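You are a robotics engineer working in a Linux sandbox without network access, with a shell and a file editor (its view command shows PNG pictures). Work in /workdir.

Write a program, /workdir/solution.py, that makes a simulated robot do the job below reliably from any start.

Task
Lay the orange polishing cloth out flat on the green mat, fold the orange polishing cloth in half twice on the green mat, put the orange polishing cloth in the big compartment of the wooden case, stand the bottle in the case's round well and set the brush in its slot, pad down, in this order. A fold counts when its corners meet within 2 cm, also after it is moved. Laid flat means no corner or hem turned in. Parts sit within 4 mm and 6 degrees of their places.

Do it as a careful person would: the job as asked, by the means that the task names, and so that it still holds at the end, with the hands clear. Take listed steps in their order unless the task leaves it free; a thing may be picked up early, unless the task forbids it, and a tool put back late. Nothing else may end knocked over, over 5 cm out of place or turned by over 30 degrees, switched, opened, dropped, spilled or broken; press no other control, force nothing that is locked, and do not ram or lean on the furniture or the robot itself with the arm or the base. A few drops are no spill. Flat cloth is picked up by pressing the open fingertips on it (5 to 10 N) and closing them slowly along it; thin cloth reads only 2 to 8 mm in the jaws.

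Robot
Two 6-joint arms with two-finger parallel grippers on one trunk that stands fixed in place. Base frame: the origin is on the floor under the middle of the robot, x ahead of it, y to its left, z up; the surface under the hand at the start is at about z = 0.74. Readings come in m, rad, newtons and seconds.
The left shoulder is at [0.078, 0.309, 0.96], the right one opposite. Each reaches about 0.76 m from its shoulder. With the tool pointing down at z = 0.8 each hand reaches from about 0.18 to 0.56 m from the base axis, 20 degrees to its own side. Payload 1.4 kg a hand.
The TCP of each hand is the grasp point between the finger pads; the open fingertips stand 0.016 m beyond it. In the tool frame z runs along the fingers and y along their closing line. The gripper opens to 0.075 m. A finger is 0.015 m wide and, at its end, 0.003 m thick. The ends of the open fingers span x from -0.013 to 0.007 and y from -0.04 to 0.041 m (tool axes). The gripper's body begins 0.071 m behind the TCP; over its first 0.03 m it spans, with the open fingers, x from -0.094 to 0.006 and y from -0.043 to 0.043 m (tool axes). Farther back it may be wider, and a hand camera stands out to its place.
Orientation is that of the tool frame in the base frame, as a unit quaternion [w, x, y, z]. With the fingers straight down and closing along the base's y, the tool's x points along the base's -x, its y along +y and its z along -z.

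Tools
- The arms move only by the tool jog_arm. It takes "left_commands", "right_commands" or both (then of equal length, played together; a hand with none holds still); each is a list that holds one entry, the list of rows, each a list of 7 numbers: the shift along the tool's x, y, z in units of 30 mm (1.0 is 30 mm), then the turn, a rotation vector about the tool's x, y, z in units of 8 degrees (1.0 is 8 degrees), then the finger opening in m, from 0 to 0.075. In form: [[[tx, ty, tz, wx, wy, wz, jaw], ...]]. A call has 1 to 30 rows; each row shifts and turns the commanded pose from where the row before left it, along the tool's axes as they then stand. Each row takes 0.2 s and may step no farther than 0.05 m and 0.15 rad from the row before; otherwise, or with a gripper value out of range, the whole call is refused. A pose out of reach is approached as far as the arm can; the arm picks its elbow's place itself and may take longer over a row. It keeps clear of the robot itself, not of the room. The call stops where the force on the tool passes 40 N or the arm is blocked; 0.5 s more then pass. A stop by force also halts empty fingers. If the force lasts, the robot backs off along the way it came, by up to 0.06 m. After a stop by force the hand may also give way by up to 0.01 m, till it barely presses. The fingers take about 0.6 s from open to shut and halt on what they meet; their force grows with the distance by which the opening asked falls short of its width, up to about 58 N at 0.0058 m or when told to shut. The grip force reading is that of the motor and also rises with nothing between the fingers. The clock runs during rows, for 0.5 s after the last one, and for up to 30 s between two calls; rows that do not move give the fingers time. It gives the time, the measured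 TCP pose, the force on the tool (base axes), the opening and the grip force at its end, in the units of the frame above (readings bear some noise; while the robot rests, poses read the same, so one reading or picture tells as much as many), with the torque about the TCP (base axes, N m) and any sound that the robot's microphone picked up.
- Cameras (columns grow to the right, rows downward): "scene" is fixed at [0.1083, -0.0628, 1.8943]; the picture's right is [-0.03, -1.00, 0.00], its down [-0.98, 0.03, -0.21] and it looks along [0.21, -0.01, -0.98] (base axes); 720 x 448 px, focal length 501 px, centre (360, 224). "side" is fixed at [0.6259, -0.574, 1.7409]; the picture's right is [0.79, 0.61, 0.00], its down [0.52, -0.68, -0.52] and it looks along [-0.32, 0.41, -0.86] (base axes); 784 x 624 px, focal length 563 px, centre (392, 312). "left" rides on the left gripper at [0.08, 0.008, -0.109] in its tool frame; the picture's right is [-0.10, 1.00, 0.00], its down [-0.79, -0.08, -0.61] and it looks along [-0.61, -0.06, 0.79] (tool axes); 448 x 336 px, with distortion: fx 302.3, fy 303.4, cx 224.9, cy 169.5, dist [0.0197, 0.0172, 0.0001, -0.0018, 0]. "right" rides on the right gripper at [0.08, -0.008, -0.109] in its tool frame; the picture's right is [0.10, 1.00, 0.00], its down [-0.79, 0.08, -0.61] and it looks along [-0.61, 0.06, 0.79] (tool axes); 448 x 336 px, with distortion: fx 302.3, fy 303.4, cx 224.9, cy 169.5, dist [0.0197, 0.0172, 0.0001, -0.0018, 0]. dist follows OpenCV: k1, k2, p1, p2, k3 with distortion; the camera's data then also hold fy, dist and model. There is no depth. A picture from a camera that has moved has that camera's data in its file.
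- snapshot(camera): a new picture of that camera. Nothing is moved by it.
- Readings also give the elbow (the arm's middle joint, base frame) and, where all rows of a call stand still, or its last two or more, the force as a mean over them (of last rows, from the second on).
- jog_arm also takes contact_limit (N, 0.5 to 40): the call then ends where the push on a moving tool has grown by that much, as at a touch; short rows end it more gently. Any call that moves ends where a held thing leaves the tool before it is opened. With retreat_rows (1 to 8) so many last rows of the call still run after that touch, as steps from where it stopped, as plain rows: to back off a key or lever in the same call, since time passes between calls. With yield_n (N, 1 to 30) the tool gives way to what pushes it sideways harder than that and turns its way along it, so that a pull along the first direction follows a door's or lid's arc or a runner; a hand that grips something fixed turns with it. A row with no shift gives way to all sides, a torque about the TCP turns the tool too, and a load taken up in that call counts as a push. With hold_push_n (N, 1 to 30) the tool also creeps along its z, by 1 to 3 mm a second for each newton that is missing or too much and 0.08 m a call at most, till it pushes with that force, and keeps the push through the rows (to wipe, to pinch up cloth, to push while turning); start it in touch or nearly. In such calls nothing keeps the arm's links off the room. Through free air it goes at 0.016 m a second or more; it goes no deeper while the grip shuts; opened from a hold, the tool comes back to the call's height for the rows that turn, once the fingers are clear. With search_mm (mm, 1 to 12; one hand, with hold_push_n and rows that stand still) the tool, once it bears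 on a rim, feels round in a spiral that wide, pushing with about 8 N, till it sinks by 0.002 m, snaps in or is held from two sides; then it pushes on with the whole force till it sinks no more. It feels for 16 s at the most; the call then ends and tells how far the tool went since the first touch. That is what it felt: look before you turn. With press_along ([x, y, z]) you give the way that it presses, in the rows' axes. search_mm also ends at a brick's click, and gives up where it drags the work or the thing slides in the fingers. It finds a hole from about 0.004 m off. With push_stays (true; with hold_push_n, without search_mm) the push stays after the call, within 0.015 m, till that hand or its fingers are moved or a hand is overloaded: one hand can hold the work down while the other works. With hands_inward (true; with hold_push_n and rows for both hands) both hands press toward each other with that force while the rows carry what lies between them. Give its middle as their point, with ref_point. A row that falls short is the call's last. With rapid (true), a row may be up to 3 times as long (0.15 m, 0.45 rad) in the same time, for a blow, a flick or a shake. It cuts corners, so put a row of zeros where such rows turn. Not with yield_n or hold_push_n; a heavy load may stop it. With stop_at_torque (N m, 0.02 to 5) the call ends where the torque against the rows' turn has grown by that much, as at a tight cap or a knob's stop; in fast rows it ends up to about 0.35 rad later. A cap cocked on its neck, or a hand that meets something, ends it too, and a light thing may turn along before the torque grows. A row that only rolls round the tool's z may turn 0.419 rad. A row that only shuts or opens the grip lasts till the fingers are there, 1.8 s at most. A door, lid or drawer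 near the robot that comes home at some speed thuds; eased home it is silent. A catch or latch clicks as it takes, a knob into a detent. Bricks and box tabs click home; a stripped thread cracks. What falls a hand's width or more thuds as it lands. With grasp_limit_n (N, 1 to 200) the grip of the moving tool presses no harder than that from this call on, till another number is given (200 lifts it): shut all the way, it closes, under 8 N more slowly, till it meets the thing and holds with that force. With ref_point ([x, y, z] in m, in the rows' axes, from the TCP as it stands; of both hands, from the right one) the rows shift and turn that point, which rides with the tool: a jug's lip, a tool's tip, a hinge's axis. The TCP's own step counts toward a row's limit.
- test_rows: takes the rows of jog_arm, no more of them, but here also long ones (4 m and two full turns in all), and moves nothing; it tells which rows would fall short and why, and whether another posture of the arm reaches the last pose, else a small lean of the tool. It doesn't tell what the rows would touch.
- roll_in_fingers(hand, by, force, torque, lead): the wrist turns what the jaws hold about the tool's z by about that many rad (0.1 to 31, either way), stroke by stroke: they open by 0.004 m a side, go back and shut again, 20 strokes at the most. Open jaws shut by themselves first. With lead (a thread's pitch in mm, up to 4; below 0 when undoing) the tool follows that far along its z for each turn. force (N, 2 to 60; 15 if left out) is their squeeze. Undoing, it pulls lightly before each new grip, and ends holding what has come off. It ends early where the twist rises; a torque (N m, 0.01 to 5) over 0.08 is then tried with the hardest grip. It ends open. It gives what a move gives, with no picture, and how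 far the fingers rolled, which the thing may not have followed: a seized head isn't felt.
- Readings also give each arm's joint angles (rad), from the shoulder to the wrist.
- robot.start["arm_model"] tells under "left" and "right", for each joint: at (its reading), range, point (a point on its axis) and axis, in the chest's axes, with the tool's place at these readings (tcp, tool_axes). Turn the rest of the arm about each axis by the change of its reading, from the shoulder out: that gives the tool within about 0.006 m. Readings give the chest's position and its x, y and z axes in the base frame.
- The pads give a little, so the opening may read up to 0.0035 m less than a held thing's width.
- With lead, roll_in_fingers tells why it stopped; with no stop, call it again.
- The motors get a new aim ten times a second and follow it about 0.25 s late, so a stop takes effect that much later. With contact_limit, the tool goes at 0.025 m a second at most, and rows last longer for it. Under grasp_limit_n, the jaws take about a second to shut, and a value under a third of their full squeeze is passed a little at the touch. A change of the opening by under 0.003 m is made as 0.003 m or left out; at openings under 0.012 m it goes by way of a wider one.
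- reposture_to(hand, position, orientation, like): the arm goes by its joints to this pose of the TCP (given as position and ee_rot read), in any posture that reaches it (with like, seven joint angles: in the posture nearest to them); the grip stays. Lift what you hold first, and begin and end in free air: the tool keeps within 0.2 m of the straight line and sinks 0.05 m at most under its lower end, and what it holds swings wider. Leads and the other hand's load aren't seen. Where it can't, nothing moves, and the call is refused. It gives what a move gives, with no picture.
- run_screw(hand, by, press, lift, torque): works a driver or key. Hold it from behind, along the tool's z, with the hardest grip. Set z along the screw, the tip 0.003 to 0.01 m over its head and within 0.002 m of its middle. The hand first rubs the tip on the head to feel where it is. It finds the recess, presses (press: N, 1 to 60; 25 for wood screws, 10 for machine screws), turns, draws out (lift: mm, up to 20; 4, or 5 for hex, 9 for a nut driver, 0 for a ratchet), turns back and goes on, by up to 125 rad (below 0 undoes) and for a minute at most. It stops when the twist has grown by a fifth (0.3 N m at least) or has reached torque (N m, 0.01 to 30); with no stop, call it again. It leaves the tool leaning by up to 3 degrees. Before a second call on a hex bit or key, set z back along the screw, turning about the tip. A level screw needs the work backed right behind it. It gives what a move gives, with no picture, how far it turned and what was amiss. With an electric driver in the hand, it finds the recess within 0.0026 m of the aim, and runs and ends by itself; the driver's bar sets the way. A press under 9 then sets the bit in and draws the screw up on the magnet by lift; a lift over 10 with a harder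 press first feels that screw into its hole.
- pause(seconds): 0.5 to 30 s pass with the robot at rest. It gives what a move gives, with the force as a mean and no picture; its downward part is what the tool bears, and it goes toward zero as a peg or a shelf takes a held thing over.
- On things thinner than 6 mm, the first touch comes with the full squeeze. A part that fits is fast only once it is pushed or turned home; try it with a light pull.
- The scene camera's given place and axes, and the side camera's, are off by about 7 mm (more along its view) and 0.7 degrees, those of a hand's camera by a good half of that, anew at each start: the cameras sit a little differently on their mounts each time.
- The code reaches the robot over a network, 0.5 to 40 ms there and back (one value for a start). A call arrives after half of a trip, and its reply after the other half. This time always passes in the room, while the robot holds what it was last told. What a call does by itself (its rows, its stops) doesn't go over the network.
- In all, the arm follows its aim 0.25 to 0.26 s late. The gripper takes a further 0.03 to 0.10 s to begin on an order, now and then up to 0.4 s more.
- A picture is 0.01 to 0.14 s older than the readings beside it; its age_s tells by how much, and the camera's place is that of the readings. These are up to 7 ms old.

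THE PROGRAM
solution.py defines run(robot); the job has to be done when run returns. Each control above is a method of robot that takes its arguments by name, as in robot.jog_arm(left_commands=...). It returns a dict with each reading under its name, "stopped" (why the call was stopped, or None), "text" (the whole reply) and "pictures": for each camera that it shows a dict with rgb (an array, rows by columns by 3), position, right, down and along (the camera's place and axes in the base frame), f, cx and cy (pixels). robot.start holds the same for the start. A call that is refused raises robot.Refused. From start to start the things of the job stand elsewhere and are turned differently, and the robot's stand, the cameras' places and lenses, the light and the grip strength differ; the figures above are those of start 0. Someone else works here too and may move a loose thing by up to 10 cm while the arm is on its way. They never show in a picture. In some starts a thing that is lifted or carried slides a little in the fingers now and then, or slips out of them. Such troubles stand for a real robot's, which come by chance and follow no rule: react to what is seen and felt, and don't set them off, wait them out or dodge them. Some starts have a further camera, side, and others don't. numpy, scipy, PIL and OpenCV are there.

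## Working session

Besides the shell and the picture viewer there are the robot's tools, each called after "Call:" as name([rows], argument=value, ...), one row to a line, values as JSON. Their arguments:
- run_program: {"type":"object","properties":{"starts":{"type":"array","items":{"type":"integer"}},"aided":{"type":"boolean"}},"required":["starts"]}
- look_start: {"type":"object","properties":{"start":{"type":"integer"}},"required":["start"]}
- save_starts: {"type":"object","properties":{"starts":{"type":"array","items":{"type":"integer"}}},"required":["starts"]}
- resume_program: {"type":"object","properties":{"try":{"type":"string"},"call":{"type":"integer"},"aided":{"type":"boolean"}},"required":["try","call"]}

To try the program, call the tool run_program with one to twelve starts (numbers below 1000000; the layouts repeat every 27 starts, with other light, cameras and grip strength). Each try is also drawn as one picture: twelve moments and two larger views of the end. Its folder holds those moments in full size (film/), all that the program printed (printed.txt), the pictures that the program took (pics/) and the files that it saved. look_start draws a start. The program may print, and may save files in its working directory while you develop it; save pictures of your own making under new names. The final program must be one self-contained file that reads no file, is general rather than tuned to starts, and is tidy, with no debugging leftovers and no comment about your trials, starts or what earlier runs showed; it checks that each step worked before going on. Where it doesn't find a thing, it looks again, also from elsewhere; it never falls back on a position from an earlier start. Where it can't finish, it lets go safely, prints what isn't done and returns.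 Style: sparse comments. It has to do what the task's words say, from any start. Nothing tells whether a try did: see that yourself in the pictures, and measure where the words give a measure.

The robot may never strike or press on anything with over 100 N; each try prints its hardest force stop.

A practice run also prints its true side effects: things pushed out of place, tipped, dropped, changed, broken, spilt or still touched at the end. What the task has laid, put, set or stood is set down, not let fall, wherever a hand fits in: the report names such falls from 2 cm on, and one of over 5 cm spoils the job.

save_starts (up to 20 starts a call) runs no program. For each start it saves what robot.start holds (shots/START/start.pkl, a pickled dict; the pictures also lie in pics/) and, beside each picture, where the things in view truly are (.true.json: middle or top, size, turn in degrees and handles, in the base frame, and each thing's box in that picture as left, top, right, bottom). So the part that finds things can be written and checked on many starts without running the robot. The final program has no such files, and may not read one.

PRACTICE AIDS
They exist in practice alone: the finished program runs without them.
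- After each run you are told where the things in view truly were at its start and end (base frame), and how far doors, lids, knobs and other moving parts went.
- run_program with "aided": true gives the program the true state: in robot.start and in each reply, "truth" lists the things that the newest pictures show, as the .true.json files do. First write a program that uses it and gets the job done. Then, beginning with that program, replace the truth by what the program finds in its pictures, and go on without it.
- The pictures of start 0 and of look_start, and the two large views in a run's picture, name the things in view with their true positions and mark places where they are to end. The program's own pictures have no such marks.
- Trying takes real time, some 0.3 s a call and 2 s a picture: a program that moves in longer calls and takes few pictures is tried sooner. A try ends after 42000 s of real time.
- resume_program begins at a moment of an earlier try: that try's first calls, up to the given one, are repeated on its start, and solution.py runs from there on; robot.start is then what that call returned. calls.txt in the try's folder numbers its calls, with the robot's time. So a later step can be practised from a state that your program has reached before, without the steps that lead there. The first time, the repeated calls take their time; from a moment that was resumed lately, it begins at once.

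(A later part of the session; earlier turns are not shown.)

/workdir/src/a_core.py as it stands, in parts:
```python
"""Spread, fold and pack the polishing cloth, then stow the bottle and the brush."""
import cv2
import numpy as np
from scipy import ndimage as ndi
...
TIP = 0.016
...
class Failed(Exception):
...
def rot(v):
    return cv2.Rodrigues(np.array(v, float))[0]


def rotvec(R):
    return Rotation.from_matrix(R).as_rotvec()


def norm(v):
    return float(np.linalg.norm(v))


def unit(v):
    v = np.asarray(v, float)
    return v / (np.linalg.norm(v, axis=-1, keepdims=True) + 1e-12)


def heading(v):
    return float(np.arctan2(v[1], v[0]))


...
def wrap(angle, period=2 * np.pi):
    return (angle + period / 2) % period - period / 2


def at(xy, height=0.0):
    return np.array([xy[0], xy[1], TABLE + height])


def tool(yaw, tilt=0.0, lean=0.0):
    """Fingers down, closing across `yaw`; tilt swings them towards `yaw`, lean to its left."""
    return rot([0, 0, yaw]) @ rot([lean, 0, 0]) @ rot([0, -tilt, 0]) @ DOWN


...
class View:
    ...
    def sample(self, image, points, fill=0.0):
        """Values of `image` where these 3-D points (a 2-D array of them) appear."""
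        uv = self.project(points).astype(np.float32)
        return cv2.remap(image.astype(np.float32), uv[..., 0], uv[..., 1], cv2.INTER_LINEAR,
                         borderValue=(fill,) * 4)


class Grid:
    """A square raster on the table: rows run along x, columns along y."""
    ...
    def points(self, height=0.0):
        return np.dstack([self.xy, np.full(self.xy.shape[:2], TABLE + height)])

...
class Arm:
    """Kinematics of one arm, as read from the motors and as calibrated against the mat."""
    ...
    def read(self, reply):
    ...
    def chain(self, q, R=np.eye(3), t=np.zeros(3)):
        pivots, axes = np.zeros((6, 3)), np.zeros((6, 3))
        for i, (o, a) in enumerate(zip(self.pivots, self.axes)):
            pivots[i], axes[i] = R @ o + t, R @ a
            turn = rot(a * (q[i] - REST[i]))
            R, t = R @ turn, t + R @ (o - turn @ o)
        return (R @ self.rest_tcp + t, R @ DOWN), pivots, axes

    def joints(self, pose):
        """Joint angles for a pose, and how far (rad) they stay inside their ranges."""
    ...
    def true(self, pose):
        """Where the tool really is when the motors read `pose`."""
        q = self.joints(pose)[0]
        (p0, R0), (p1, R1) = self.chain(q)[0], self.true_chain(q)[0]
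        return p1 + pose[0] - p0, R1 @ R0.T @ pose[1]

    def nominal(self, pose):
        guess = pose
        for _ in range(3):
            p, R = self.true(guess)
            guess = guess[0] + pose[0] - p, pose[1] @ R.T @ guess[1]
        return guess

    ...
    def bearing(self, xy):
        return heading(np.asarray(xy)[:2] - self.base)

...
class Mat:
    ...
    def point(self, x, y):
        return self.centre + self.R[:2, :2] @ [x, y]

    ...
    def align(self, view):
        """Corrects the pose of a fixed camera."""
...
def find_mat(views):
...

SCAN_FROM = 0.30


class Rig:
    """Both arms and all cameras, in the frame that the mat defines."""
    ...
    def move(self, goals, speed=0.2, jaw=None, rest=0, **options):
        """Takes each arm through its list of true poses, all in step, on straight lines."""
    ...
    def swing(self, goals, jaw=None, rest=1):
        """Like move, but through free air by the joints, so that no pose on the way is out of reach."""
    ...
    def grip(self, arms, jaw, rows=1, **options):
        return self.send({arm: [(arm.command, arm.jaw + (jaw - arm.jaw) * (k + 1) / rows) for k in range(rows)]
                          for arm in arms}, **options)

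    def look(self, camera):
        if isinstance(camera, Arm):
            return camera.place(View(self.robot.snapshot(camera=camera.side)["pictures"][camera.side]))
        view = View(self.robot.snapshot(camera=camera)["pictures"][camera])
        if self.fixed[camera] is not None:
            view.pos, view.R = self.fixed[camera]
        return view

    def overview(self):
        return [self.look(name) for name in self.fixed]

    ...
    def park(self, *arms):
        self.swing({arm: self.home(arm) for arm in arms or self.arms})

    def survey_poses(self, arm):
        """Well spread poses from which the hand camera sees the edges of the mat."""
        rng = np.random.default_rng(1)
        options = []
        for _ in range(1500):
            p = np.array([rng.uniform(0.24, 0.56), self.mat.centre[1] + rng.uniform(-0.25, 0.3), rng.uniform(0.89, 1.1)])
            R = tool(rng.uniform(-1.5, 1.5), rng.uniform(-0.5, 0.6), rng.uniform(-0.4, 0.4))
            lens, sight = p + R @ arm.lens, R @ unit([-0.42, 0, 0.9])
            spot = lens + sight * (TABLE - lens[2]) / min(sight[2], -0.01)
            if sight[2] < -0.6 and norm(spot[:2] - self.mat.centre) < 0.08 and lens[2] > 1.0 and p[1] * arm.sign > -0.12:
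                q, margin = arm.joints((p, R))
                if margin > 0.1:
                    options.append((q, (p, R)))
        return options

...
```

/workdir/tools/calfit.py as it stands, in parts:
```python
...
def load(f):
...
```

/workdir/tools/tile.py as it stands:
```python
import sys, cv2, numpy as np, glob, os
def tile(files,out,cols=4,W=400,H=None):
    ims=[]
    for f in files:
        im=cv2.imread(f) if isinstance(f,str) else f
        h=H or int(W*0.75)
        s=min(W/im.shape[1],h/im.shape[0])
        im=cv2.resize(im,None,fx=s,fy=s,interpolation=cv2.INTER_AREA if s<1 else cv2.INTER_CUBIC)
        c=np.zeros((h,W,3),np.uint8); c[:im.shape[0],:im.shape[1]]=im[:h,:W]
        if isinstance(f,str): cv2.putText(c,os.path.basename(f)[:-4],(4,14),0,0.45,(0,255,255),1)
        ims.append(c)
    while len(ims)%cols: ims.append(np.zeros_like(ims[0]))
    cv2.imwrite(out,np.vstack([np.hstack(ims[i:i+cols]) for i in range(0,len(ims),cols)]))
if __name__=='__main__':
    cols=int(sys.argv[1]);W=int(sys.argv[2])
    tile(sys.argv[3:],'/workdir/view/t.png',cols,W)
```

```bash
cd /workdir; python3 - <<'E'
s=open('src/a_core.py').read()
i=s.index('    def survey_poses')
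s=s[:i]+'''    def survey_poses(self, arm, count):
        """Well spread poses from which the hand camera sees the edges of the mat."""
        options = []
        for yaw, tilt, lean, far in product(np.linspace(-1.2, 1.2, 9), np.linspace(-0.4, 0.5, 6),
                                            (-0.35, 0, 0.35), (0.33, 0.40, 0.47)):
            R = tool(arm.bearing(self.mat.centre) + yaw, tilt, lean)
            sight = R @ unit([-0.4, 0, 0.9])
            p = at(self.mat.centre) - far * sight - R @ arm.lens
            q, margin = arm.joints((p, R))
            if margin > 0.1 and sight[2] < -0.6 and p[2] > 0.9 and p[0] > 0.24 and p[1] * arm.sign > -0.14:
                options.append((q * [2, 1.5, 1.5, 1, 1.5, 0.7], (p, R)))
        chosen = [min(options, key=lambda o: o[0][5])]
        while len(chosen) < count:
            chosen.append(max(options, key=lambda o: min(norm(o[0] - c[0]) for c in chosen)))
        return [pose for _, pose in sorted(chosen, key=lambda o: o[0][5])]

    def calibrate(self):
        self.park()
        views = self.overview()
        self.mat = find_mat(views)
        for name, view in zip(self.fixed, views):
            self.mat.align(view)
            self.fixed[name] = view.pos, view.R
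        for arm in self.arms:
            views = []
            for count in (8, 13):
                for pose in self.survey_poses(arm, count):
                    self.swing({arm: pose})
                    views.append(self.look(arm))
                if arm.calibrate(views, self.mat):
                    break
            else:
                raise Failed("the %s hand's camera does not agree with the mat" % arm.side)
            self.park(arm)
'''
s=s.replace('import cv2\n','from itertools import product\n\nimport cv2\n',1).replace('SCAN_FROM = 0.30\n\n\n','')
open('src/a_core.py','w').write(s)
E
cat > src/dev.py <<'E'


# ---- DEV
import pickle, time as _time
np.set_printoptions(precision=3, suppress=True, linewidth=170)
class Spy:
    def __init__(s, robot):
        s.r = robot; s.start = robot.start; s.Refused = robot.Refused; s.truth = {}; s.n = 0; s.t = 0
        s.note(robot.start)
    def note(s, r):
        for x in r.get('truth', []): s.truth[x['name']] = x
        s.t = r.get('time', s.t)
    def __getattr__(s, k):
        def f(**kw):
            r = getattr(s.r, k)(**kw); s.n += 1; s.note(r)
            if k == 'jog_arm':
                for l in r['text'].split('\n'):
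                    if 'out of reach' in l: print('   !', s.n, l[:170])
                if r['stopped'] and 'contact_limit' not in kw: print('   ! stopped', s.n, r['stopped'])
            return r
        return f
def tru(rig, P):
    P = np.array(P, float); m = np.array(rig.robot.truth['green mat']['top'])
    P[..., :2] = (P[..., :2] - m[:2]) @ rig.mat.R[:2, :2].T + rig.mat.centre
    return P
def own(rig): return tru(rig, rig.robot.truth['orange polishing cloth']['own_corners'])
def say(rig, what):
    c = own(rig)
    print('[%d %.0fs] %s open %.2f' % (rig.robot.n, rig.robot.t, what, rig.robot.truth['orange polishing cloth']['lies_open']),
          np.round((c - at(rig.mat.centre)) * 1000).astype(int).tolist())
E
cat > src/exp1.py <<'E'
def orange(rgb):
    im = cv2.GaussianBlur(rgb.astype(np.float32), (0, 0), 0.8)
    return (im[..., 0] - im[..., 1]) / (im.sum(2) + 10) > 0.2
def pinch(rig, arm, xy, yaw, tilt, gap, push=6):
    R = tool(yaw, tilt)
    tip = R @ [0, 0, TIP]
    rig.swing({arm: (at(xy, 0.08) - tip, R)}, jaw=gap)
    rig.move({arm: (at(xy, 0.01) - tip, R)}, speed=0.1)
    rig.look(arm)
    rig.move({arm: (at(xy, 0.0) - tip, R)}, speed=0.02, rest=2)
    print('down', arm.pose[0] + tip - at(xy), arm.force)
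    t=rig.robot.t
    rig.grip([arm], gap, rows=4, hold_push_n=push)
    print('pushed', arm.pose[0] + tip - at(xy), arm.force, rig.robot.t-t)
    rig.grip([arm], 0, rows=8, hold_push_n=push)
    print('closed', arm.pose[0] + tip - at(xy), arm.force, arm.width, arm.grip, rig.robot.t-t)
    print(rig.reply['text'].split('chest')[0][-300:])
    rig.look(arm)
    rig.move({arm: (at(xy, 0.05) - tip, R)}, speed=0.1, rest=2)
    print('lifted', arm.pose[0] + tip - at(xy), arm.force, arm.width, arm.grip)
    rig.look(arm)
def run(robot):
    rig = Rig(Spy(robot)); rig.calibrate()
    say(rig, 'cal')
    R_, L_ = rig.right, rig.left
    c = own(rig)[2]
    v = rig.look('scene'); g = Grid(c, 0.04, 0.002)
    m = (v.sample(orange(v.rgb), g.points()) > 0.5) & (np.linalg.norm(g.xy - c[:2], axis=2) < 0.04)
    b = unit(g.xy[m].mean(0) - c[:2])
    xy = c[:2] + b * 0.028
    yaw = R_.bearing(xy) + wrap(heading(b) - R_.bearing(xy), np.pi)
    print(b, yaw, R_.margin((at(xy, 0.016), tool(yaw))))
    pinch(rig, R_, xy, yaw, 0.0 if norm(xy - R_.base) < 0.46 else 0.25, 0.04)
    say(rig, 'pinched')
    top = np.r_[rig.mat.point(0, -0.05), 1.17]
    rig.swing({R_: (np.r_[xy - [0.05, 0], 1.0], tool(R_.bearing(xy), 0.4))})
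    rig.swing({R_: (top, tool(R_.bearing(top), 1.1))}, rest=6)
    rig.look(R_); rig.overview(); say(rig, 'hang')
    for yw, p in ((-1.2, top + [-0.13, 0.33, -0.2]), (-0.6, top + [-0.22, 0.22, -0.2])):
        pose = (p, tool(yw, 0.7)); print(L_.margin(pose))
        rig.swing({L_: pose}); rig.look(L_)
    rig.park(L_)
    a, b_ = rig.mat.point(0.0, 0.08), rig.mat.point(0.0, -0.24)
    rig.move({R_: [(np.r_[a, 1.13], tool(R_.bearing(a), 1.0)), (at(b_, 0.05), tool(R_.bearing(b_), 0.3))]}, speed=0.15, rest=3)
    rig.look(R_); rig.overview(); say(rig, 'laid')
    pose = (at(rig.mat.point(-0.1, 0.1), 0.22), tool(-0.8, 0.0)); print(L_.margin(pose))
    rig.swing({L_: pose}); rig.look(L_)
E
cat src/a_core.py src/dev.py src/exp1.py > solution.py
```

```text
(no output)
```

Call:
run_program(starts=[0,6,8], aided=true)

```text
start 0: the program ran to its end; ended at 87 s after 63 calls; force stops 0; side effects: care cloth is still touched; picture: runs/005_start0/film.png
truly, at the start (base frame, m): orange polishing cloth middle [0.447, -0.444, 0.756], its own corners [[0.411, -0.342, 0.741], [0.452, -0.416, 0.741], [0.53, -0.51, 0.741], [0.487, -0.414, 0.741]], 26% lying open; green mat top [0.475, -0.155, 0.74], turned -90.0 degrees; big compartment of the wooden case top [0.435, 0.198, 0.75], turned -90.0 degrees; cleaner bottle middle [0.5, 0.435, 0.789], turned -43.0 degrees; record brush middle [0.399, 0.332, 0.76], turned -81.0 degrees; cleaning job tray middle [0.435, 0.21, 0.747], turned -90.0 degrees; wooden case middle [0.435, 0.168, 0.758], turned -90.0 degrees
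truly, at the end (base frame, m): orange polishing cloth middle [0.468, -0.272, 0.752], its own corners [[0.519, -0.239, 0.741], [0.425, -0.194, 0.741], [0.507, -0.333, 0.741], [0.554, -0.317, 0.742]], 45% lying open; green mat top [0.475, -0.155, 0.74], turned -90.0 degrees; big compartment of the wooden case top [0.435, 0.198, 0.75], turned -90.0 degrees; cleaner bottle middle [0.5, 0.435, 0.789], turned -43.0 degrees; record brush middle [0.399, 0.332, 0.76], turned -81.0 degrees; wooden case middle [0.435, 0.168, 0.758], turned -90.0 degrees; cleaning job tray middle [0.435, 0.21, 0.747], turned -90.0 degrees; channel one fader middle [0.434, -0.797, 0.789], slid to 0.0 (shut 0.0, open 0.07); channel two fader middle [0.431, -0.828, 0.789], slid to 0.008 (shut 0.0, open 0.07)
truly, parts that move: channel one fader slides from 0 (shut) to 70 (open) mm: 0 at the start, 0 to 0 on the way, 0 at the end; channel two fader slides from 0 (shut) to 70 (open) mm: 8 at the start, 8 to 8 on the way, 8 at the end; channel three fader slides from 0 (shut) to 70 (open) mm: 4 at the start, 4 to 4 on the way, 4 at the end; channel four fader slides from 0 (shut) to 70 (open) mm: 0 at the start, 0 to 0 on the way, 0 at the end; channel five fader slides from 0 (shut) to 70 (open) mm: 8 at the start, 8 to 8 on the way, 8 at the end; instrument amplifier gain knob turns from -135 (shut) to 135 (open) degrees: 40 at the start, 40 to 40 on the way, 40 at the end
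[37 44s] cal open 0.26 [[-64, -187, 1], [-23, -261, 1], [55, -355, 1], [12, -259, 1]]
[-0.856 -0.517] 0.5435527751459228 0.12020989548278216
down [ 0.001 -0.001  0.005] [0.78 0.14 0.82]
pushed [ 0.002 -0.001  0.003] [-2.48  1.35  3.27] 1.3999999999999986
closed [ 0.006 -0.     0.003] [-2.14  0.77  7.08] 0.0019 4.9 14.100000000000001
]
right_mean force: [-2.14, 0.77, 7.08]
right_wrist_torque: [0.02, 0.04, -0.01]
right_grip_width: 0.0019
right_grasp_force: 4.9
right_joint angles: [-0.459, 1.089, 0.0, 1.04, 0.871, 1.395, -0.942]
right_elbow: [0.2882, -0.412, 1.0818]
right joints allow a turn about the tool's z of: [3.142, -1.047]

lifted [-0.003  0.003  0.02 ] [ 0.09  0.02 -0.59] 0.0019 4.6
[47 65s] pinched open 0.28 [[-65, -189, 1], [-23, -262, 1], [67, -371, 1], [31, -262, 1]]
[52 70s] hang open 0.13 [[39, -72, 127], [-42, -51, 147], [51, -69, 313], [37, -9, 303]]
0.8648991045836041
0.9420174111390818
[61 84s] laid open 0.45 [[44, -84, 1], [-50, -39, 1], [32, -177, 1], [79, -162, 2]]
-2.7086431459436735

start 6: the program ran to its end; ended at 84 s after 63 calls; force stops 0; side effects: care cloth is still touched; picture: runs/005_start6/film.png
truly, at the start (base frame, m): orange polishing cloth middle [0.467, -0.399, 0.757], its own corners [[0.415, -0.306, 0.741], [0.476, -0.368, 0.741], [0.572, -0.44, 0.741], [0.403, -0.442, 0.741]], 30% lying open; green mat top [0.475, -0.105, 0.74], turned -90.0 degrees; big compartment of the wooden case top [0.435, 0.248, 0.75], turned -90.0 degrees; cleaner bottle middle [0.499, 0.487, 0.789], turned 25.0 degrees; record brush middle [0.399, 0.382, 0.76], turned -81.0 degrees; cleaning job tray middle [0.435, 0.26, 0.747], turned -90.0 degrees; wooden case middle [0.435, 0.218, 0.758], turned -90.0 degrees
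truly, at the end (base frame, m): orange polishing cloth middle [0.472, -0.207, 0.749], its own corners [[0.539, -0.054, 0.741], [0.47, -0.203, 0.741], [0.498, -0.346, 0.762], [0.461, -0.192, 0.741]], 42% lying open; green mat top [0.475, -0.105, 0.74], turned -90.0 degrees; big compartment of the wooden case top [0.435, 0.248, 0.75], turned -90.0 degrees; cleaner bottle middle [0.499, 0.487, 0.789], turned 25.0 degrees; record brush middle [0.399, 0.382, 0.76], turned -81.0 degrees; wooden case middle [0.435, 0.218, 0.758], turned -90.0 degrees; cleaning job tray middle [0.435, 0.26, 0.747], turned -90.0 degrees; channel one fader middle [0.434, -0.747, 0.789], slid to 0.0 (shut 0.0, open 0.07); channel two fader middle [0.431, -0.778, 0.789], slid to 0.008 (shut 0.0, open 0.07)
truly, parts that move: channel one fader slides from 0 (shut) to 70 (open) mm: 0 at the start, 0 to 0 on the way, 0 at the end; channel two fader slides from 0 (shut) to 70 (open) mm: 8 at the start, 8 to 8 on the way, 8 at the end; channel three fader slides from 0 (shut) to 70 (open) mm: 4 at the start, 4 to 4 on the way, 4 at the end; channel four fader slides from 0 (shut) to 70 (open) mm: 0 at the start, 0 to 0 on the way, 0 at the end; channel five fader slides from 0 (shut) to 70 (open) mm: 8 at the start, 8 to 8 on the way, 8 at the end
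[37 44s] cal open 0.30 [[-60, -201, 1], [1, -263, 1], [97, -335, 1], [-72, -337, 1]]
[-0.906 -0.422] 0.4360847535550675 -0.7039117839328193
down [ 0.001 -0.003  0.003] [-2.04  0.7   0.92]
pushed [ 0.002 -0.002  0.002] [-2.38  0.63  2.96] 1.2999999999999972
closed [ 0.012 -0.001  0.001] [-2.89  0.77  6.92] 0.0021 16.0 9.799999999999997
right_mean force: [-2.89, 0.77, 6.92]
right_wrist_torque: [-0.03, 0.05, 0.04]
right_grip_width: 0.0021
right_grasp_force: 16.0
right_joint angles: [-0.304, 1.168, 0.0, 0.894, 0.895, 1.391, -0.714]
right_elbow: [0.3109, -0.3781, 1.064]
right joints allow a turn about the tool's z of: [2.793, -1.222]

lifted [-0.006  0.003  0.019] [ 1.05 -0.64 -0.9 ] 0.0021 16.6
[47 61s] pinched open 0.31 [[-65, -203, 1], [1, -263, 1], [91, -333, 28], [-72, -356, 1]]
[52 66s] hang open 0.15 [[-66, -17, 84], [48, -58, 185], [26, -47, 428], [50, -68, 181]]
0.7494277462112928
0.8102556641687064
[61 80s] laid open 0.42 [[64, 51, 1], [-5, -98, 1], [23, -241, 22], [-14, -87, 1]]
-0.4641343165871272

start 8: the program ran to its end; ended at 86 s after 63 calls; force stops 0; side effects: care cloth is still touched; picture: runs/005_start8/film.png
truly, at the start (base frame, m): orange polishing cloth middle [0.462, -0.385, 0.754], its own corners [[0.44, -0.281, 0.741], [0.469, -0.356, 0.741], [0.56, -0.476, 0.741], [0.374, -0.395, 0.741]], 35% lying open; green mat top [0.425, -0.055, 0.74], turned -90.0 degrees; big compartment of the wooden case top [0.385, 0.298, 0.75], turned -90.0 degrees; cleaner bottle middle [0.453, 0.543, 0.789], turned -13.0 degrees; record brush middle [0.349, 0.432, 0.76], turned -81.0 degrees; cleaning job tray middle [0.385, 0.31, 0.747], turned -90.0 degrees; wooden case middle [0.385, 0.268, 0.758], turned -90.0 degrees
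truly, at the end (base frame, m): orange polishing cloth middle [0.397, -0.156, 0.75], its own corners [[0.42, 0.012, 0.741], [0.406, -0.16, 0.741], [0.448, -0.292, 0.765], [0.406, -0.167, 0.741]], 41% lying open; green mat top [0.425, -0.055, 0.74], turned -90.0 degrees; big compartment of the wooden case top [0.385, 0.298, 0.75], turned -90.0 degrees; cleaner bottle middle [0.453, 0.543, 0.789], turned -13.0 degrees; record brush middle [0.349, 0.432, 0.76], turned -81.0 degrees; wooden case middle [0.385, 0.268, 0.758], turned -90.0 degrees; cleaning job tray middle [0.385, 0.31, 0.747], turned -90.0 degrees; channel one fader middle [0.384, -0.697, 0.789], slid to 0.0 (shut 0.0, open 0.07); channel two fader middle [0.381, -0.728, 0.789], slid to 0.008 (shut 0.0, open 0.07)
truly, parts that move: channel one fader slides from 0 (shut) to 70 (open) mm: 0 at the start, 0 to 0 on the way, 0 at the end; channel two fader slides from 0 (shut) to 70 (open) mm: 8 at the start, 8 to 8 on the way, 8 at the end; channel three fader slides from 0 (shut) to 70 (open) mm: 4 at the start, 4 to 4 on the way, 4 at the end; channel four fader slides from 0 (shut) to 70 (open) mm: 0 at the start, 0 to 0 on the way, 0 at the end; channel five fader slides from 0 (shut) to 70 (open) mm: 8 at the start, 8 to 8 on the way, 8 at the end; channel six fader slides from 0 (shut) to 70 (open) mm: 4 at the start, 4 to 4 on the way, 4 at the end; mixer effect knob turns from -135 (shut) to 135 (open) degrees: 10 at the start, 10 to 10 on the way, 10 at the end; effect fader slides from 0 (shut) to 70 (open) mm: 0 at the start, 0 to 0 on the way, 0 at the end
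[37 47s] cal open 0.35 [[15, -226, 1], [44, -301, 1], [135, -421, 1], [-51, -340, 1]]
[-1.    0.01] -0.009515026547637584 -1.086474727499346
down [-0.    -0.002  0.003] [-1.9   0.81  0.7 ]
pushed [ 0.005 -0.003  0.002] [-4.31  1.72  2.64] 1.2999999999999972
closed [ 0.013 -0.003  0.001] [-2.34  0.71  7.09] 0.0022 18.1 9.5
]
right_mean force: [-2.34, 0.71, 7.09]
right_wrist_torque: [0.02, 0.04, 0.0]
right_grip_width: 0.0022
right_grasp_force: 18.1
right_joint angles: [-0.368, 1.107, 0.0, 1.014, 0.777, 1.459, -0.309]
right_elbow: [0.2987, -0.3921, 1.078]
right joints allow a turn about the tool's z of: [2.443, -1.745]

lifted [-0.006  0.003  0.022] [ 1.83 -1.1  -0.47] 0.0019 17.7
[47 64s] pinched open 0.33 [[14, -226, 1], [44, -301, 1], [126, -419, 30], [-53, -347, 1]]
[52 69s] hang open 0.14 [[-27, -12, 76], [50, -75, 187], [26, -38, 425], [56, -73, 181]]
0.5711805346310601
0.6591752071620105
[61 83s] laid open 0.41 [[-5, 67, 1], [-19, -105, 1], [24, -237, 25], [-19, -112, 1]]
0.22152611193633454
```

```bash
cd /workdir; python3 tools/tile.py 5 320 $(for s in 0 6 8; do ls runs/005_start$s/pics/*.png | tail -n 12 | grep -v scene; done)
```

```text
(no output)
```

View /workdir/view/t.png

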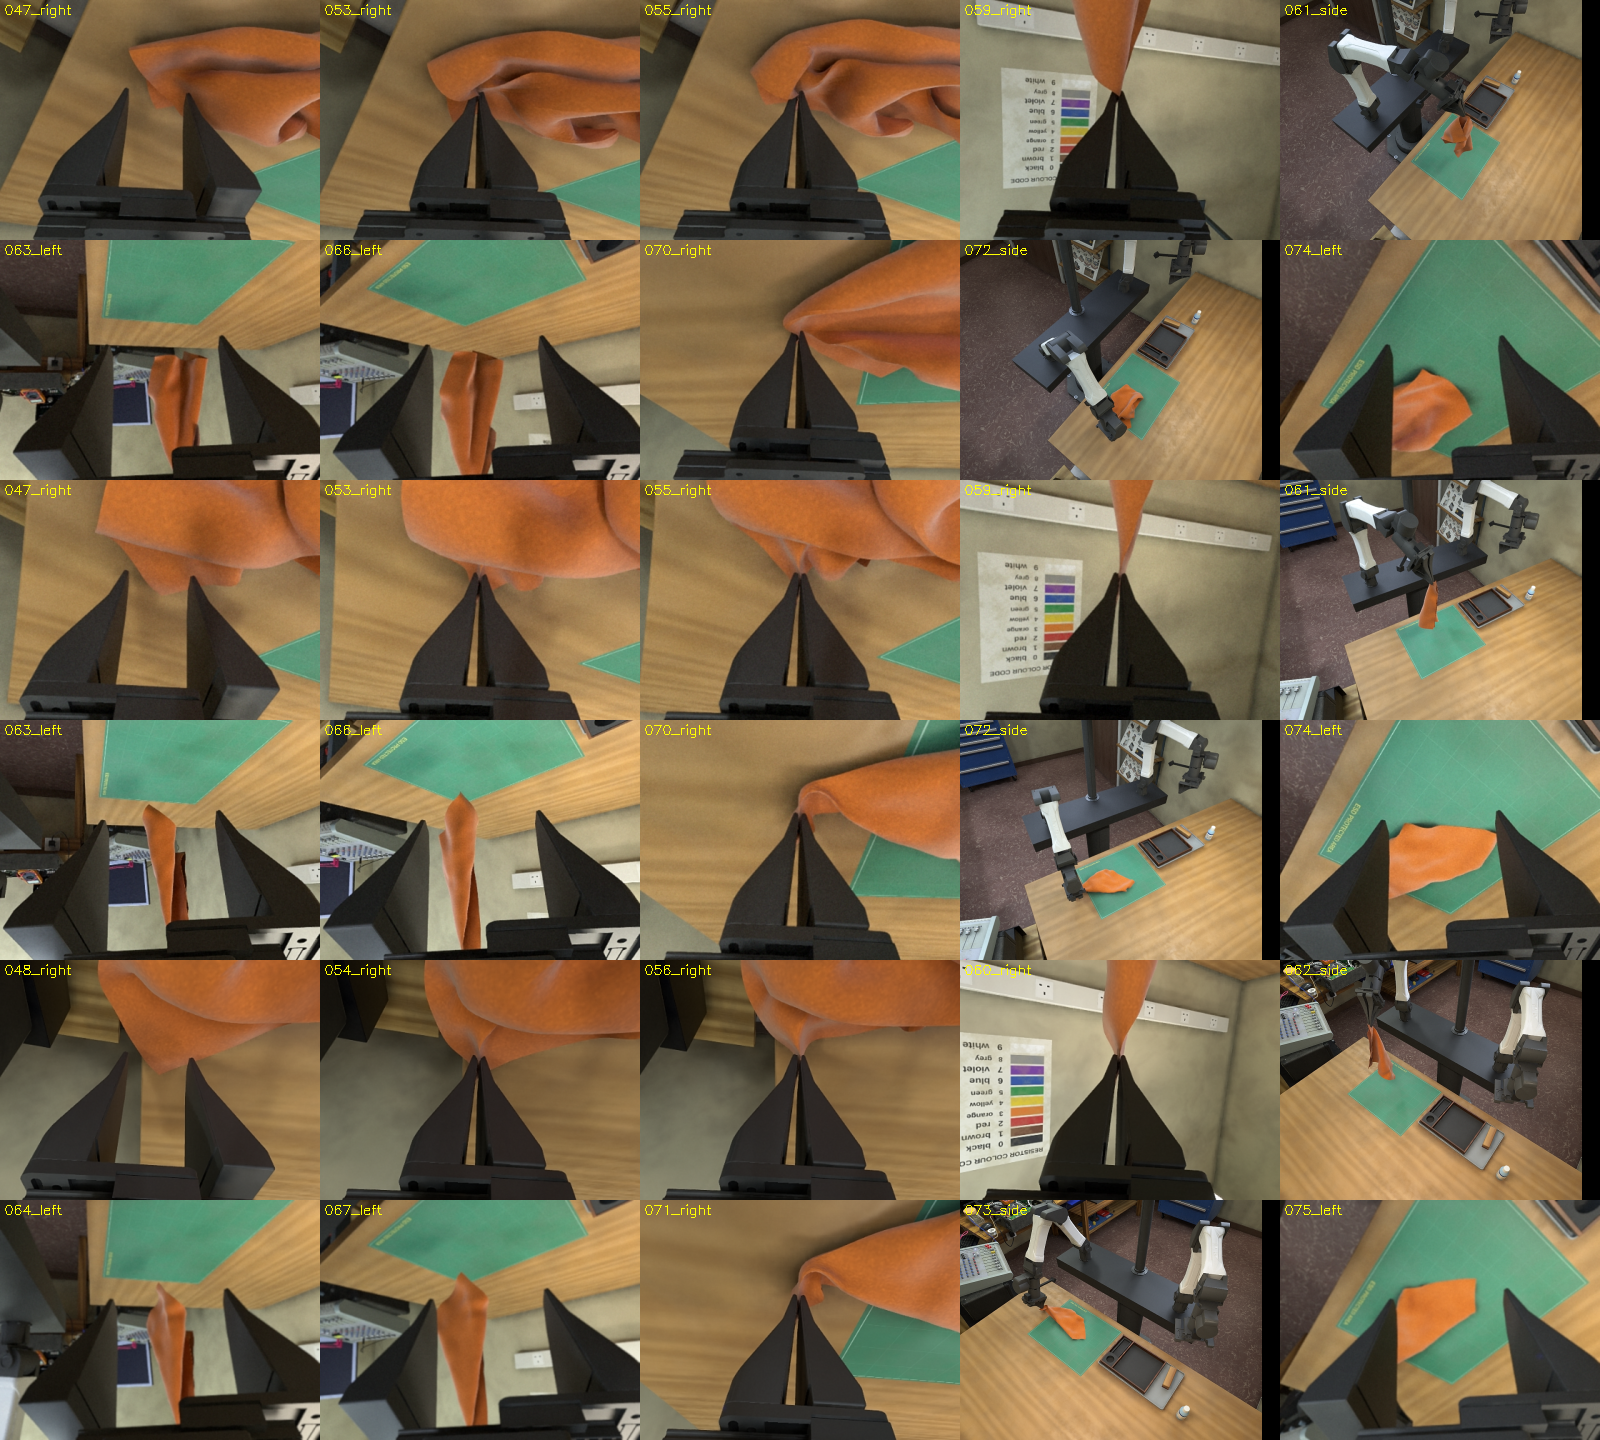

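```bash
cd /workdir; python3 - <<'E'
s=open('src/dev.py').read()
s=s.replace("class Spy:","""import builtins
def print(*a, **k):
    with open('log.txt', 'a') as f: builtins.print(*a, file=f, **k)
class Spy:""")
open('src/dev.py','w').write(s)
E
cat > src/exp2.py <<'E'
def run(robot):
    rig = Rig(Spy(robot)); rig.calibrate()
    log = []
    for arm, pts in ((rig.right, [((-0.08, 0.0), 0.0, 0.0), ((0.05, 0.0), 0.4, 0.0), ((-0.08, -0.05), 0, 1.3)]), (rig.left, [((-0.1, 0.14), 0.2, 0.0)])):
        for xy, tilt, dy in pts:
            xy = rig.mat.point(*xy); R = tool(arm.bearing(xy) + dy, tilt); tip = R @ [0, 0, TIP]
            print(arm.side, xy, tilt, arm.margin((at(xy, -0.03) - tip, R)))
            rig.swing({arm: (at(xy, 0.06) - tip, R)}, jaw=0.04)
            for h in (0.02, 0.008, 0.004, 0.0, -0.004, -0.01, -0.02, -0.03, -0.02, -0.01, 0.0, 0.01, 0.03):
                rig.move({arm: (at(xy, h) - tip, R)}, speed=0.05, rest=3)
                qc = arm.joints(arm.command)[0]
                log.append((arm.side, qc, arm.q, arm.force, rig.reply[arm.side + '_wrist_torque'], rig.reply[arm.side + '_wrist_force']))
                print(h, (arm.pose[0] + arm.pose[1] @ [0, 0, TIP] - at(xy)) * 1e3, arm.force, qc - arm.q)
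        for j in (0.0, 0.003, 0.006, 0.02, 0.075, 0.0, 0.075):
            t = rig.robot.t
            rig.grip([arm], j); print('jaw', j, arm.width, arm.grip, rig.robot.t - t)
        rig.swing({arm: (at(xy, 0.15) - tip, R)})
        rig.park(arm)
    pickle.dump(log, open('press.pkl', 'wb'))
E
cat src/a_core.py src/dev.py src/exp2.py > solution.py
```

```text
(no output)
```

Call:
run_program(starts=[8,15])

```text
start 8: the program crashed; ended at 91 s after 66 calls; force stops 0; side effects: none; picture: runs/006_start8/film.png
truly, at the start (base frame, m): orange polishing cloth middle [0.462, -0.385, 0.754], its own corners [[0.44, -0.281, 0.741], [0.469, -0.356, 0.741], [0.56, -0.476, 0.741], [0.374, -0.395, 0.741]], 35% lying open; green mat top [0.425, -0.055, 0.74], turned -90.0 degrees; big compartment of the wooden case top [0.385, 0.298, 0.75], turned -90.0 degrees; cleaner bottle middle [0.453, 0.543, 0.789], turned -13.0 degrees; record brush middle [0.349, 0.432, 0.76], turned -81.0 degrees; cleaning job tray middle [0.385, 0.31, 0.747], turned -90.0 degrees; wooden case middle [0.385, 0.268, 0.758], turned -90.0 degrees
truly, at the end (base frame, m): orange polishing cloth middle [0.462, -0.385, 0.754], its own corners [[0.44, -0.281, 0.741], [0.469, -0.356, 0.741], [0.56, -0.476, 0.741], [0.374, -0.395, 0.741]], 35% lying open; green mat top [0.425, -0.055, 0.74], turned -90.0 degrees; big compartment of the wooden case top [0.385, 0.298, 0.75], turned -90.0 degrees; cleaner bottle middle [0.453, 0.543, 0.789], turned -13.0 degrees; record brush middle [0.349, 0.432, 0.76], turned -81.0 degrees; cleaning job tray middle [0.385, 0.31, 0.747], turned -90.0 degrees; wooden case middle [0.385, 0.268, 0.758], turned -90.0 degrees
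truly, parts that move: channel one fader slides from 0 (shut) to 70 (open) mm: 0 at the start, 0 to 0 on the way, 0 at the end; channel two fader slides from 0 (shut) to 70 (open) mm: 8 at the start, 8 to 8 on the way, 8 at the end; channel three fader slides from 0 (shut) to 70 (open) mm: 4 at the start, 4 to 4 on the way, 4 at the end; channel four fader slides from 0 (shut) to 70 (open) mm: 0 at the start, 0 to 0 on the way, 0 at the end; channel five fader slides from 0 (shut) to 70 (open) mm: 8 at the start, 8 to 8 on the way, 8 at the end
Traceback (most recent call last):
  File "solution.py", line 566, in run
    rig.swing({arm: (at(xy, 0.06) - tip, R)}, jaw=0.04)
    ~~~~~~~~~^^^^^^^^^^^^^^^^^^^^^^^^^^^^^^^^^^^^^^^^^^
  File "solution.py", line 469, in swing
    return self.send(plan)
           ~~~~~~~~~^^^^^^
  File "solution.py", line 427, in send
    self.reply = reply = self.robot.jog_arm(**commands, **options)
                         ~~~~~~~~~~~~~~~~~~^^^^^^^^^^^^^^^^^^^^^^^
  File "solution.py", line 543, in f
    r = getattr(s.r, k)(**kw); s.n += 1; s.note(r)
Refused: row 1 steps farther than a row can; nothing moved

start 15: the program crashed; ended at 69 s after 52 calls; force stops 0; side effects: none; picture: runs/006_start15/film.png
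truly, at the start (base frame, m): orange polishing cloth middle [0.437, -0.38, 0.757], its own corners [[0.376, -0.292, 0.741], [0.431, -0.354, 0.741], [0.557, -0.431, 0.741], [0.37, -0.407, 0.741]], 30% lying open; green mat top [0.475, -0.055, 0.74], turned -90.0 degrees; big compartment of the wooden case top [0.435, 0.298, 0.75], turned -90.0 degrees; cleaner bottle middle [0.525, 0.545, 0.789], turned 158.0 degrees; record brush middle [0.399, 0.432, 0.76], turned -81.0 degrees; cleaning job tray middle [0.435, 0.31, 0.747], turned -90.0 degrees; wooden case middle [0.435, 0.268, 0.758], turned -90.0 degrees
truly, at the end (base frame, m): orange polishing cloth middle [0.437, -0.38, 0.757], its own corners [[0.376, -0.292, 0.741], [0.431, -0.354, 0.741], [0.557, -0.431, 0.741], [0.37, -0.407, 0.741]], 30% lying open; green mat top [0.475, -0.055, 0.74], turned -90.0 degrees; big compartment of the wooden case top [0.435, 0.298, 0.75], turned -90.0 degrees; cleaner bottle middle [0.525, 0.545, 0.789], turned 158.0 degrees; record brush middle [0.399, 0.432, 0.76], turned -81.0 degrees; cleaning job tray middle [0.435, 0.31, 0.747], turned -90.0 degrees; wooden case middle [0.435, 0.268, 0.758], turned -90.0 degrees
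truly, parts that move: channel one fader slides from 0 (shut) to 70 (open) mm: 0 at the start, 0 to 0 on the way, 0 at the end; channel two fader slides from 0 (shut) to 70 (open) mm: 8 at the start, 8 to 8 on the way, 8 at the end; channel three fader slides from 0 (shut) to 70 (open) mm: 4 at the start, 4 to 4 on the way, 4 at the end; channel four fader slides from 0 (shut) to 70 (open) mm: 0 at the start, 0 to 0 on the way, 0 at the end
Traceback (most recent call last):
  File "solution.py", line 566, in run
    rig.swing({arm: (at(xy, 0.06) - tip, R)}, jaw=0.04)
    ~~~~~~~~~^^^^^^^^^^^^^^^^^^^^^^^^^^^^^^^^^^^^^^^^^^
  File "solution.py", line 469, in swing
    return self.send(plan)
           ~~~~~~~~~^^^^^^
  File "solution.py", line 427, in send
    self.reply = reply = self.robot.jog_arm(**commands, **options)
                         ~~~~~~~~~~~~~~~~~~^^^^^^^^^^^^^^^^^^^^^^^
  File "solution.py", line 543, in f
    r = getattr(s.r, k)(**kw); s.n += 1; s.note(r)
Refused: row 1 steps farther than a row can; nothing moved
```

```bash
cd /workdir; head -50 runs/006_start8/log.txt; cat > tools/kp.py <<'E'
import sys,pickle
sys.path.insert(0,'/workdir/src')
from a_core import *
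np.set_printoptions(precision=2,suppress=True,linewidth=170)
for s in (8,15):
    st=pickle.load(open(f'/workdir/shots/{s}/start.pkl','rb'))
    A={h:Arm(h,st) for h in('left','right')}
    T=[];D=[]
    for h,qc,q,F,Tq,F1 in pickle.load(open(f'/workdir/runs/006_start{s}/press.pkl','rb')):
        (p,R),o,a=A[h].chain(q)
        T.append((np.cross(a,p-o)*F).sum(1)+a@Tq);D.append(qc-q)
    T=np.array(T);D=np.array(D)
    k=-(T*D).sum(0)/(D*D).sum(0)
    print(k,(T+k*D).std(0),T.std(0))
E
python3 tools/kp.py
```

```text
right [ 0.346 -0.053] 0.0 0.8856385137833392
0.02 [ 0.311 -0.326 22.151] [-0.17  0.04  0.92] [ 0.002  0.007 -0.002 -0.    -0.     0.001]
0.008 [ 0.799 -0.25   9.77 ] [0.31 0.21 0.18] [ 0.003  0.006  0.    -0.001 -0.    -0.001]
0.004 [ 0.826 -0.184  6.176] [0.06 0.11 0.26] [ 0.003  0.007 -0.001 -0.002 -0.    -0.   ]
0.0 [ 0.2   -0.893  1.243] [-1.38 -1.06  0.88] [ 0.003  0.002  0.003 -0.008 -0.    -0.   ]
-0.004 [ 0.339 -0.492 -0.24 ] [-0.77 -1.43  3.81] [ 0.001  0.007  0.005 -0.014 -0.    -0.   ]
-0.01 [ 0.34  -0.193 -0.546] [-0.91 -0.87  4.6 ] [ 0.001  0.018  0.008 -0.03  -0.     0.   ]
-0.02 [ 0.371 -0.154 -1.097] [-1.78 -1.49  8.14] [ 0.001  0.037  0.018 -0.062 -0.    -0.001]
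-0.03 [ 0.218  0.119 -1.639] [-2.22 -2.81 13.67] [ 0.001  0.056  0.027 -0.094 -0.    -0.   ]
-0.02 [ 0.538 -0.269 -1.016] [ 0.69 -0.1   9.92] [ 0.001  0.034  0.025 -0.069 -0.    -0.001]
-0.01 [ 0.439 -0.262 -0.614] [1.14 0.36 5.09] [ 0.001  0.013  0.019 -0.04  -0.    -0.   ]
0.0 [-0.132 -0.144 -0.099] [ 0.9   0.76 -0.36] [ 0.001 -0.006  0.012 -0.011 -0.001 -0.001]
0.01 [-1.394 -1.197  6.489] [ 0.17 -0.03 -0.65] [ 0.001 -0.001  0.005 -0.002 -0.001 -0.007]
0.03 [-1.403 -0.558 20.252] [-0.27 -0.11 -0.86] [ 0.014  0.068  0.097 -0.081  0.017 -0.088]
right [ 0.476 -0.053] 0.4 1.0812438888535911
0.02 [-4.607  6.535 32.999] [-0.06  0.21  0.5 ] [-0.018  0.032 -0.001 -0.024 -0.01  -0.017]
0.008 [-2.346  6.474 21.138] [-0.03  0.25  0.96] [-0.016  0.029  0.004 -0.025 -0.01  -0.016]
0.004 [-2.764  6.291 16.403] [-0.2   0.13  0.57] [-0.016  0.028  0.004 -0.027 -0.01  -0.016]
0.0 [-2.702  6.311 13.565] [0.13 0.13 0.68] [-0.016  0.03   0.002 -0.024 -0.01  -0.016]
-0.004 [-2.798  6.146  9.657] [-0.1  -0.08  0.78] [-0.016  0.032  0.001 -0.027 -0.01  -0.016]
-0.01 [-2.859  6.491  2.573] [ 0.11 -0.22  1.54] [-0.016  0.029  0.001 -0.025 -0.01  -0.016]
-0.02 [-2.667  6.035  1.867] [-2.06 -1.17  6.66] [-0.014  0.052  0.002 -0.048 -0.007 -0.015]
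-0.03 [-2.764  6.232  1.366] [-3.6  -1.99 10.3 ] [-0.015  0.074  0.003 -0.073 -0.007 -0.015]
-0.02 [-3.567  7.647  2.052] [-1.03 -0.14  5.64] [-0.018  0.052 -0.    -0.048 -0.007 -0.015]
-0.01 [-3.271  7.15   2.554] [0.73 0.8  1.49] [-0.016  0.031 -0.001 -0.021 -0.007 -0.016]
0.0 [-6.674  5.576  6.457] [ 0.81  0.4  -0.97] [-0.018  0.019 -0.007 -0.015 -0.007 -0.016]
0.01 [-6.159  4.949 16.604] [ 0.32  0.38 -0.84] [-0.017  0.033 -0.023  0.003 -0.01  -0.013]
0.03 [-5.288  6.1   34.505] [-0.26 -0.18 -0.46] [-0.021  0.167 -0.241  0.287 -0.019  0.003]
right [ 0.346 -0.103] 0 0.8765348574093679Traceback (most recent call last):
  File "/workdir/tools/kp.py", line 9, in <module>
    for h,qc,q,F,Tq,F1 in pickle.load(open(f'/workdir/runs/006_start{s}/press.pkl','rb')):
                                      ~~~~^^^^^^^^^^^^^^^^^^^^^^^^^^^^^^^^^^^^^^^^^^^^^^
FileNotFoundError: [Errno 2] No such file or directory: '/workdir/runs/006_start8/press.pkl'
```

```bash
cd /workdir; python3 - <<'E'
s=open('src/a_core.py').read()
s=s.replace("return p1 + pose[0] - p0, R1 @ R0.T @ pose[1]","return p1 + pose[0] - p0, R1 @ rot(rotvec(R0.T @ pose[1]))")
s=s.replace("guess = guess[0] + pose[0] - p, pose[1] @ R.T @ guess[1]","guess = guess[0] + pose[0] - p, rot(rotvec(pose[1] @ R.T @ guess[1]))")
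open('src/a_core.py','w').write(s)
E
cat src/a_core.py src/dev.py src/exp2.py > solution.py; sed -i 's/006_/007_/' tools/kp.py
```

```text
(no output)
```

Call:
run_program(starts=[8,15], aided=true)

```text
start 8: the program ran to its end; ended at 162 s after 111 calls; force stops 0; side effects: none; picture: runs/007_start8/film.png
truly, at the start (base frame, m): orange polishing cloth middle [0.462, -0.385, 0.754], its own corners [[0.44, -0.281, 0.741], [0.469, -0.356, 0.741], [0.56, -0.476, 0.741], [0.374, -0.395, 0.741]], 35% lying open; green mat top [0.425, -0.055, 0.74], turned -90.0 degrees; big compartment of the wooden case top [0.385, 0.298, 0.75], turned -90.0 degrees; cleaner bottle middle [0.453, 0.543, 0.789], turned -13.0 degrees; record brush middle [0.349, 0.432, 0.76], turned -81.0 degrees; cleaning job tray middle [0.385, 0.31, 0.747], turned -90.0 degrees; wooden case middle [0.385, 0.268, 0.758], turned -90.0 degrees
truly, at the end (base frame, m): orange polishing cloth middle [0.462, -0.385, 0.754], its own corners [[0.44, -0.281, 0.741], [0.469, -0.356, 0.741], [0.56, -0.476, 0.741], [0.374, -0.395, 0.741]], 35% lying open; green mat top [0.425, -0.055, 0.74], turned -90.0 degrees; big compartment of the wooden case top [0.385, 0.298, 0.75], turned -90.0 degrees; cleaner bottle middle [0.453, 0.543, 0.789], turned -13.0 degrees; record brush middle [0.349, 0.432, 0.76], turned -81.0 degrees; cleaning job tray middle [0.385, 0.31, 0.747], turned -90.0 degrees; wooden case middle [0.385, 0.268, 0.758], turned -90.0 degrees; channel one fader middle [0.384, -0.697, 0.789], slid to 0.0 (shut 0.0, open 0.07); channel two fader middle [0.381, -0.728, 0.789], slid to 0.008 (shut 0.0, open 0.07); channel three fader middle [0.366,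 -0.755, 0.789], slid to 0.004 (shut 0.0, open 0.07); channel four fader middle [0.351, -0.781, 0.789], slid to 0.0 (shut 0.0, open 0.07); channel five fader middle [0.347, -0.812, 0.789], slid to 0.008 (shut 0.0, open 0.07)
truly, parts that move: channel one fader slides from 0 (shut) to 70 (open) mm: 0 at the start, 0 to 0 on the way, 0 at the end; channel two fader slides from 0 (shut) to 70 (open) mm: 8 at the start, 8 to 8 on the way, 8 at the end; channel three fader slides from 0 (shut) to 70 (open) mm: 4 at the start, 4 to 4 on the way, 4 at the end; channel four fader slides from 0 (shut) to 70 (open) mm: 0 at the start, 0 to 0 on the way, 0 at the end; channel five fader slides from 0 (shut) to 70 (open) mm: 8 at the start, 8 to 8 on the way, 8 at the end

start 15: the program ran to its end; ended at 158 s after 111 calls; force stops 0; side effects: none; picture: runs/007_start15/film.png
truly, at the start (base frame, m): orange polishing cloth middle [0.437, -0.38, 0.757], its own corners [[0.376, -0.292, 0.741], [0.431, -0.354, 0.741], [0.557, -0.431, 0.741], [0.37, -0.407, 0.741]], 30% lying open; green mat top [0.475, -0.055, 0.74], turned -90.0 degrees; big compartment of the wooden case top [0.435, 0.298, 0.75], turned -90.0 degrees; cleaner bottle middle [0.525, 0.545, 0.789], turned 158.0 degrees; record brush middle [0.399, 0.432, 0.76], turned -81.0 degrees; cleaning job tray middle [0.435, 0.31, 0.747], turned -90.0 degrees; wooden case middle [0.435, 0.268, 0.758], turned -90.0 degrees
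truly, at the end (base frame, m): orange polishing cloth middle [0.437, -0.38, 0.757], its own corners [[0.376, -0.292, 0.741], [0.431, -0.354, 0.741], [0.557, -0.431, 0.741], [0.37, -0.407, 0.741]], 30% lying open; green mat top [0.475, -0.055, 0.74], turned -90.0 degrees; big compartment of the wooden case top [0.435, 0.298, 0.75], turned -90.0 degrees; cleaner bottle middle [0.525, 0.545, 0.789], turned 158.0 degrees; record brush middle [0.399, 0.432, 0.76], turned -81.0 degrees; cleaning job tray middle [0.435, 0.31, 0.747], turned -90.0 degrees; wooden case middle [0.435, 0.268, 0.758], turned -90.0 degrees; channel one fader middle [0.434, -0.697, 0.789], slid to 0.0 (shut 0.0, open 0.07); channel two fader middle [0.431, -0.728, 0.789], slid to 0.008 (shut 0.0, open 0.07); channel three fader middle [0.416, -0.755, 0.789], slid to 0.004 (shut 0.0, open 0.07); channel four fader middle [0.401, -0.781, 0.789], slid to 0.0 (shut 0.0, open 0.07)
truly, parts that move: channel one fader slides from 0 (shut) to 70 (open) mm: 0 at the start, 0 to 0 on the way, 0 at the end; channel two fader slides from 0 (shut) to 70 (open) mm: 8 at the start, 8 to 8 on the way, 8 at the end; channel three fader slides from 0 (shut) to 70 (open) mm: 4 at the start, 4 to 4 on the way, 4 at the end; channel four fader slides from 0 (shut) to 70 (open) mm: 0 at the start, 0 to 0 on the way, 0 at the end
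```

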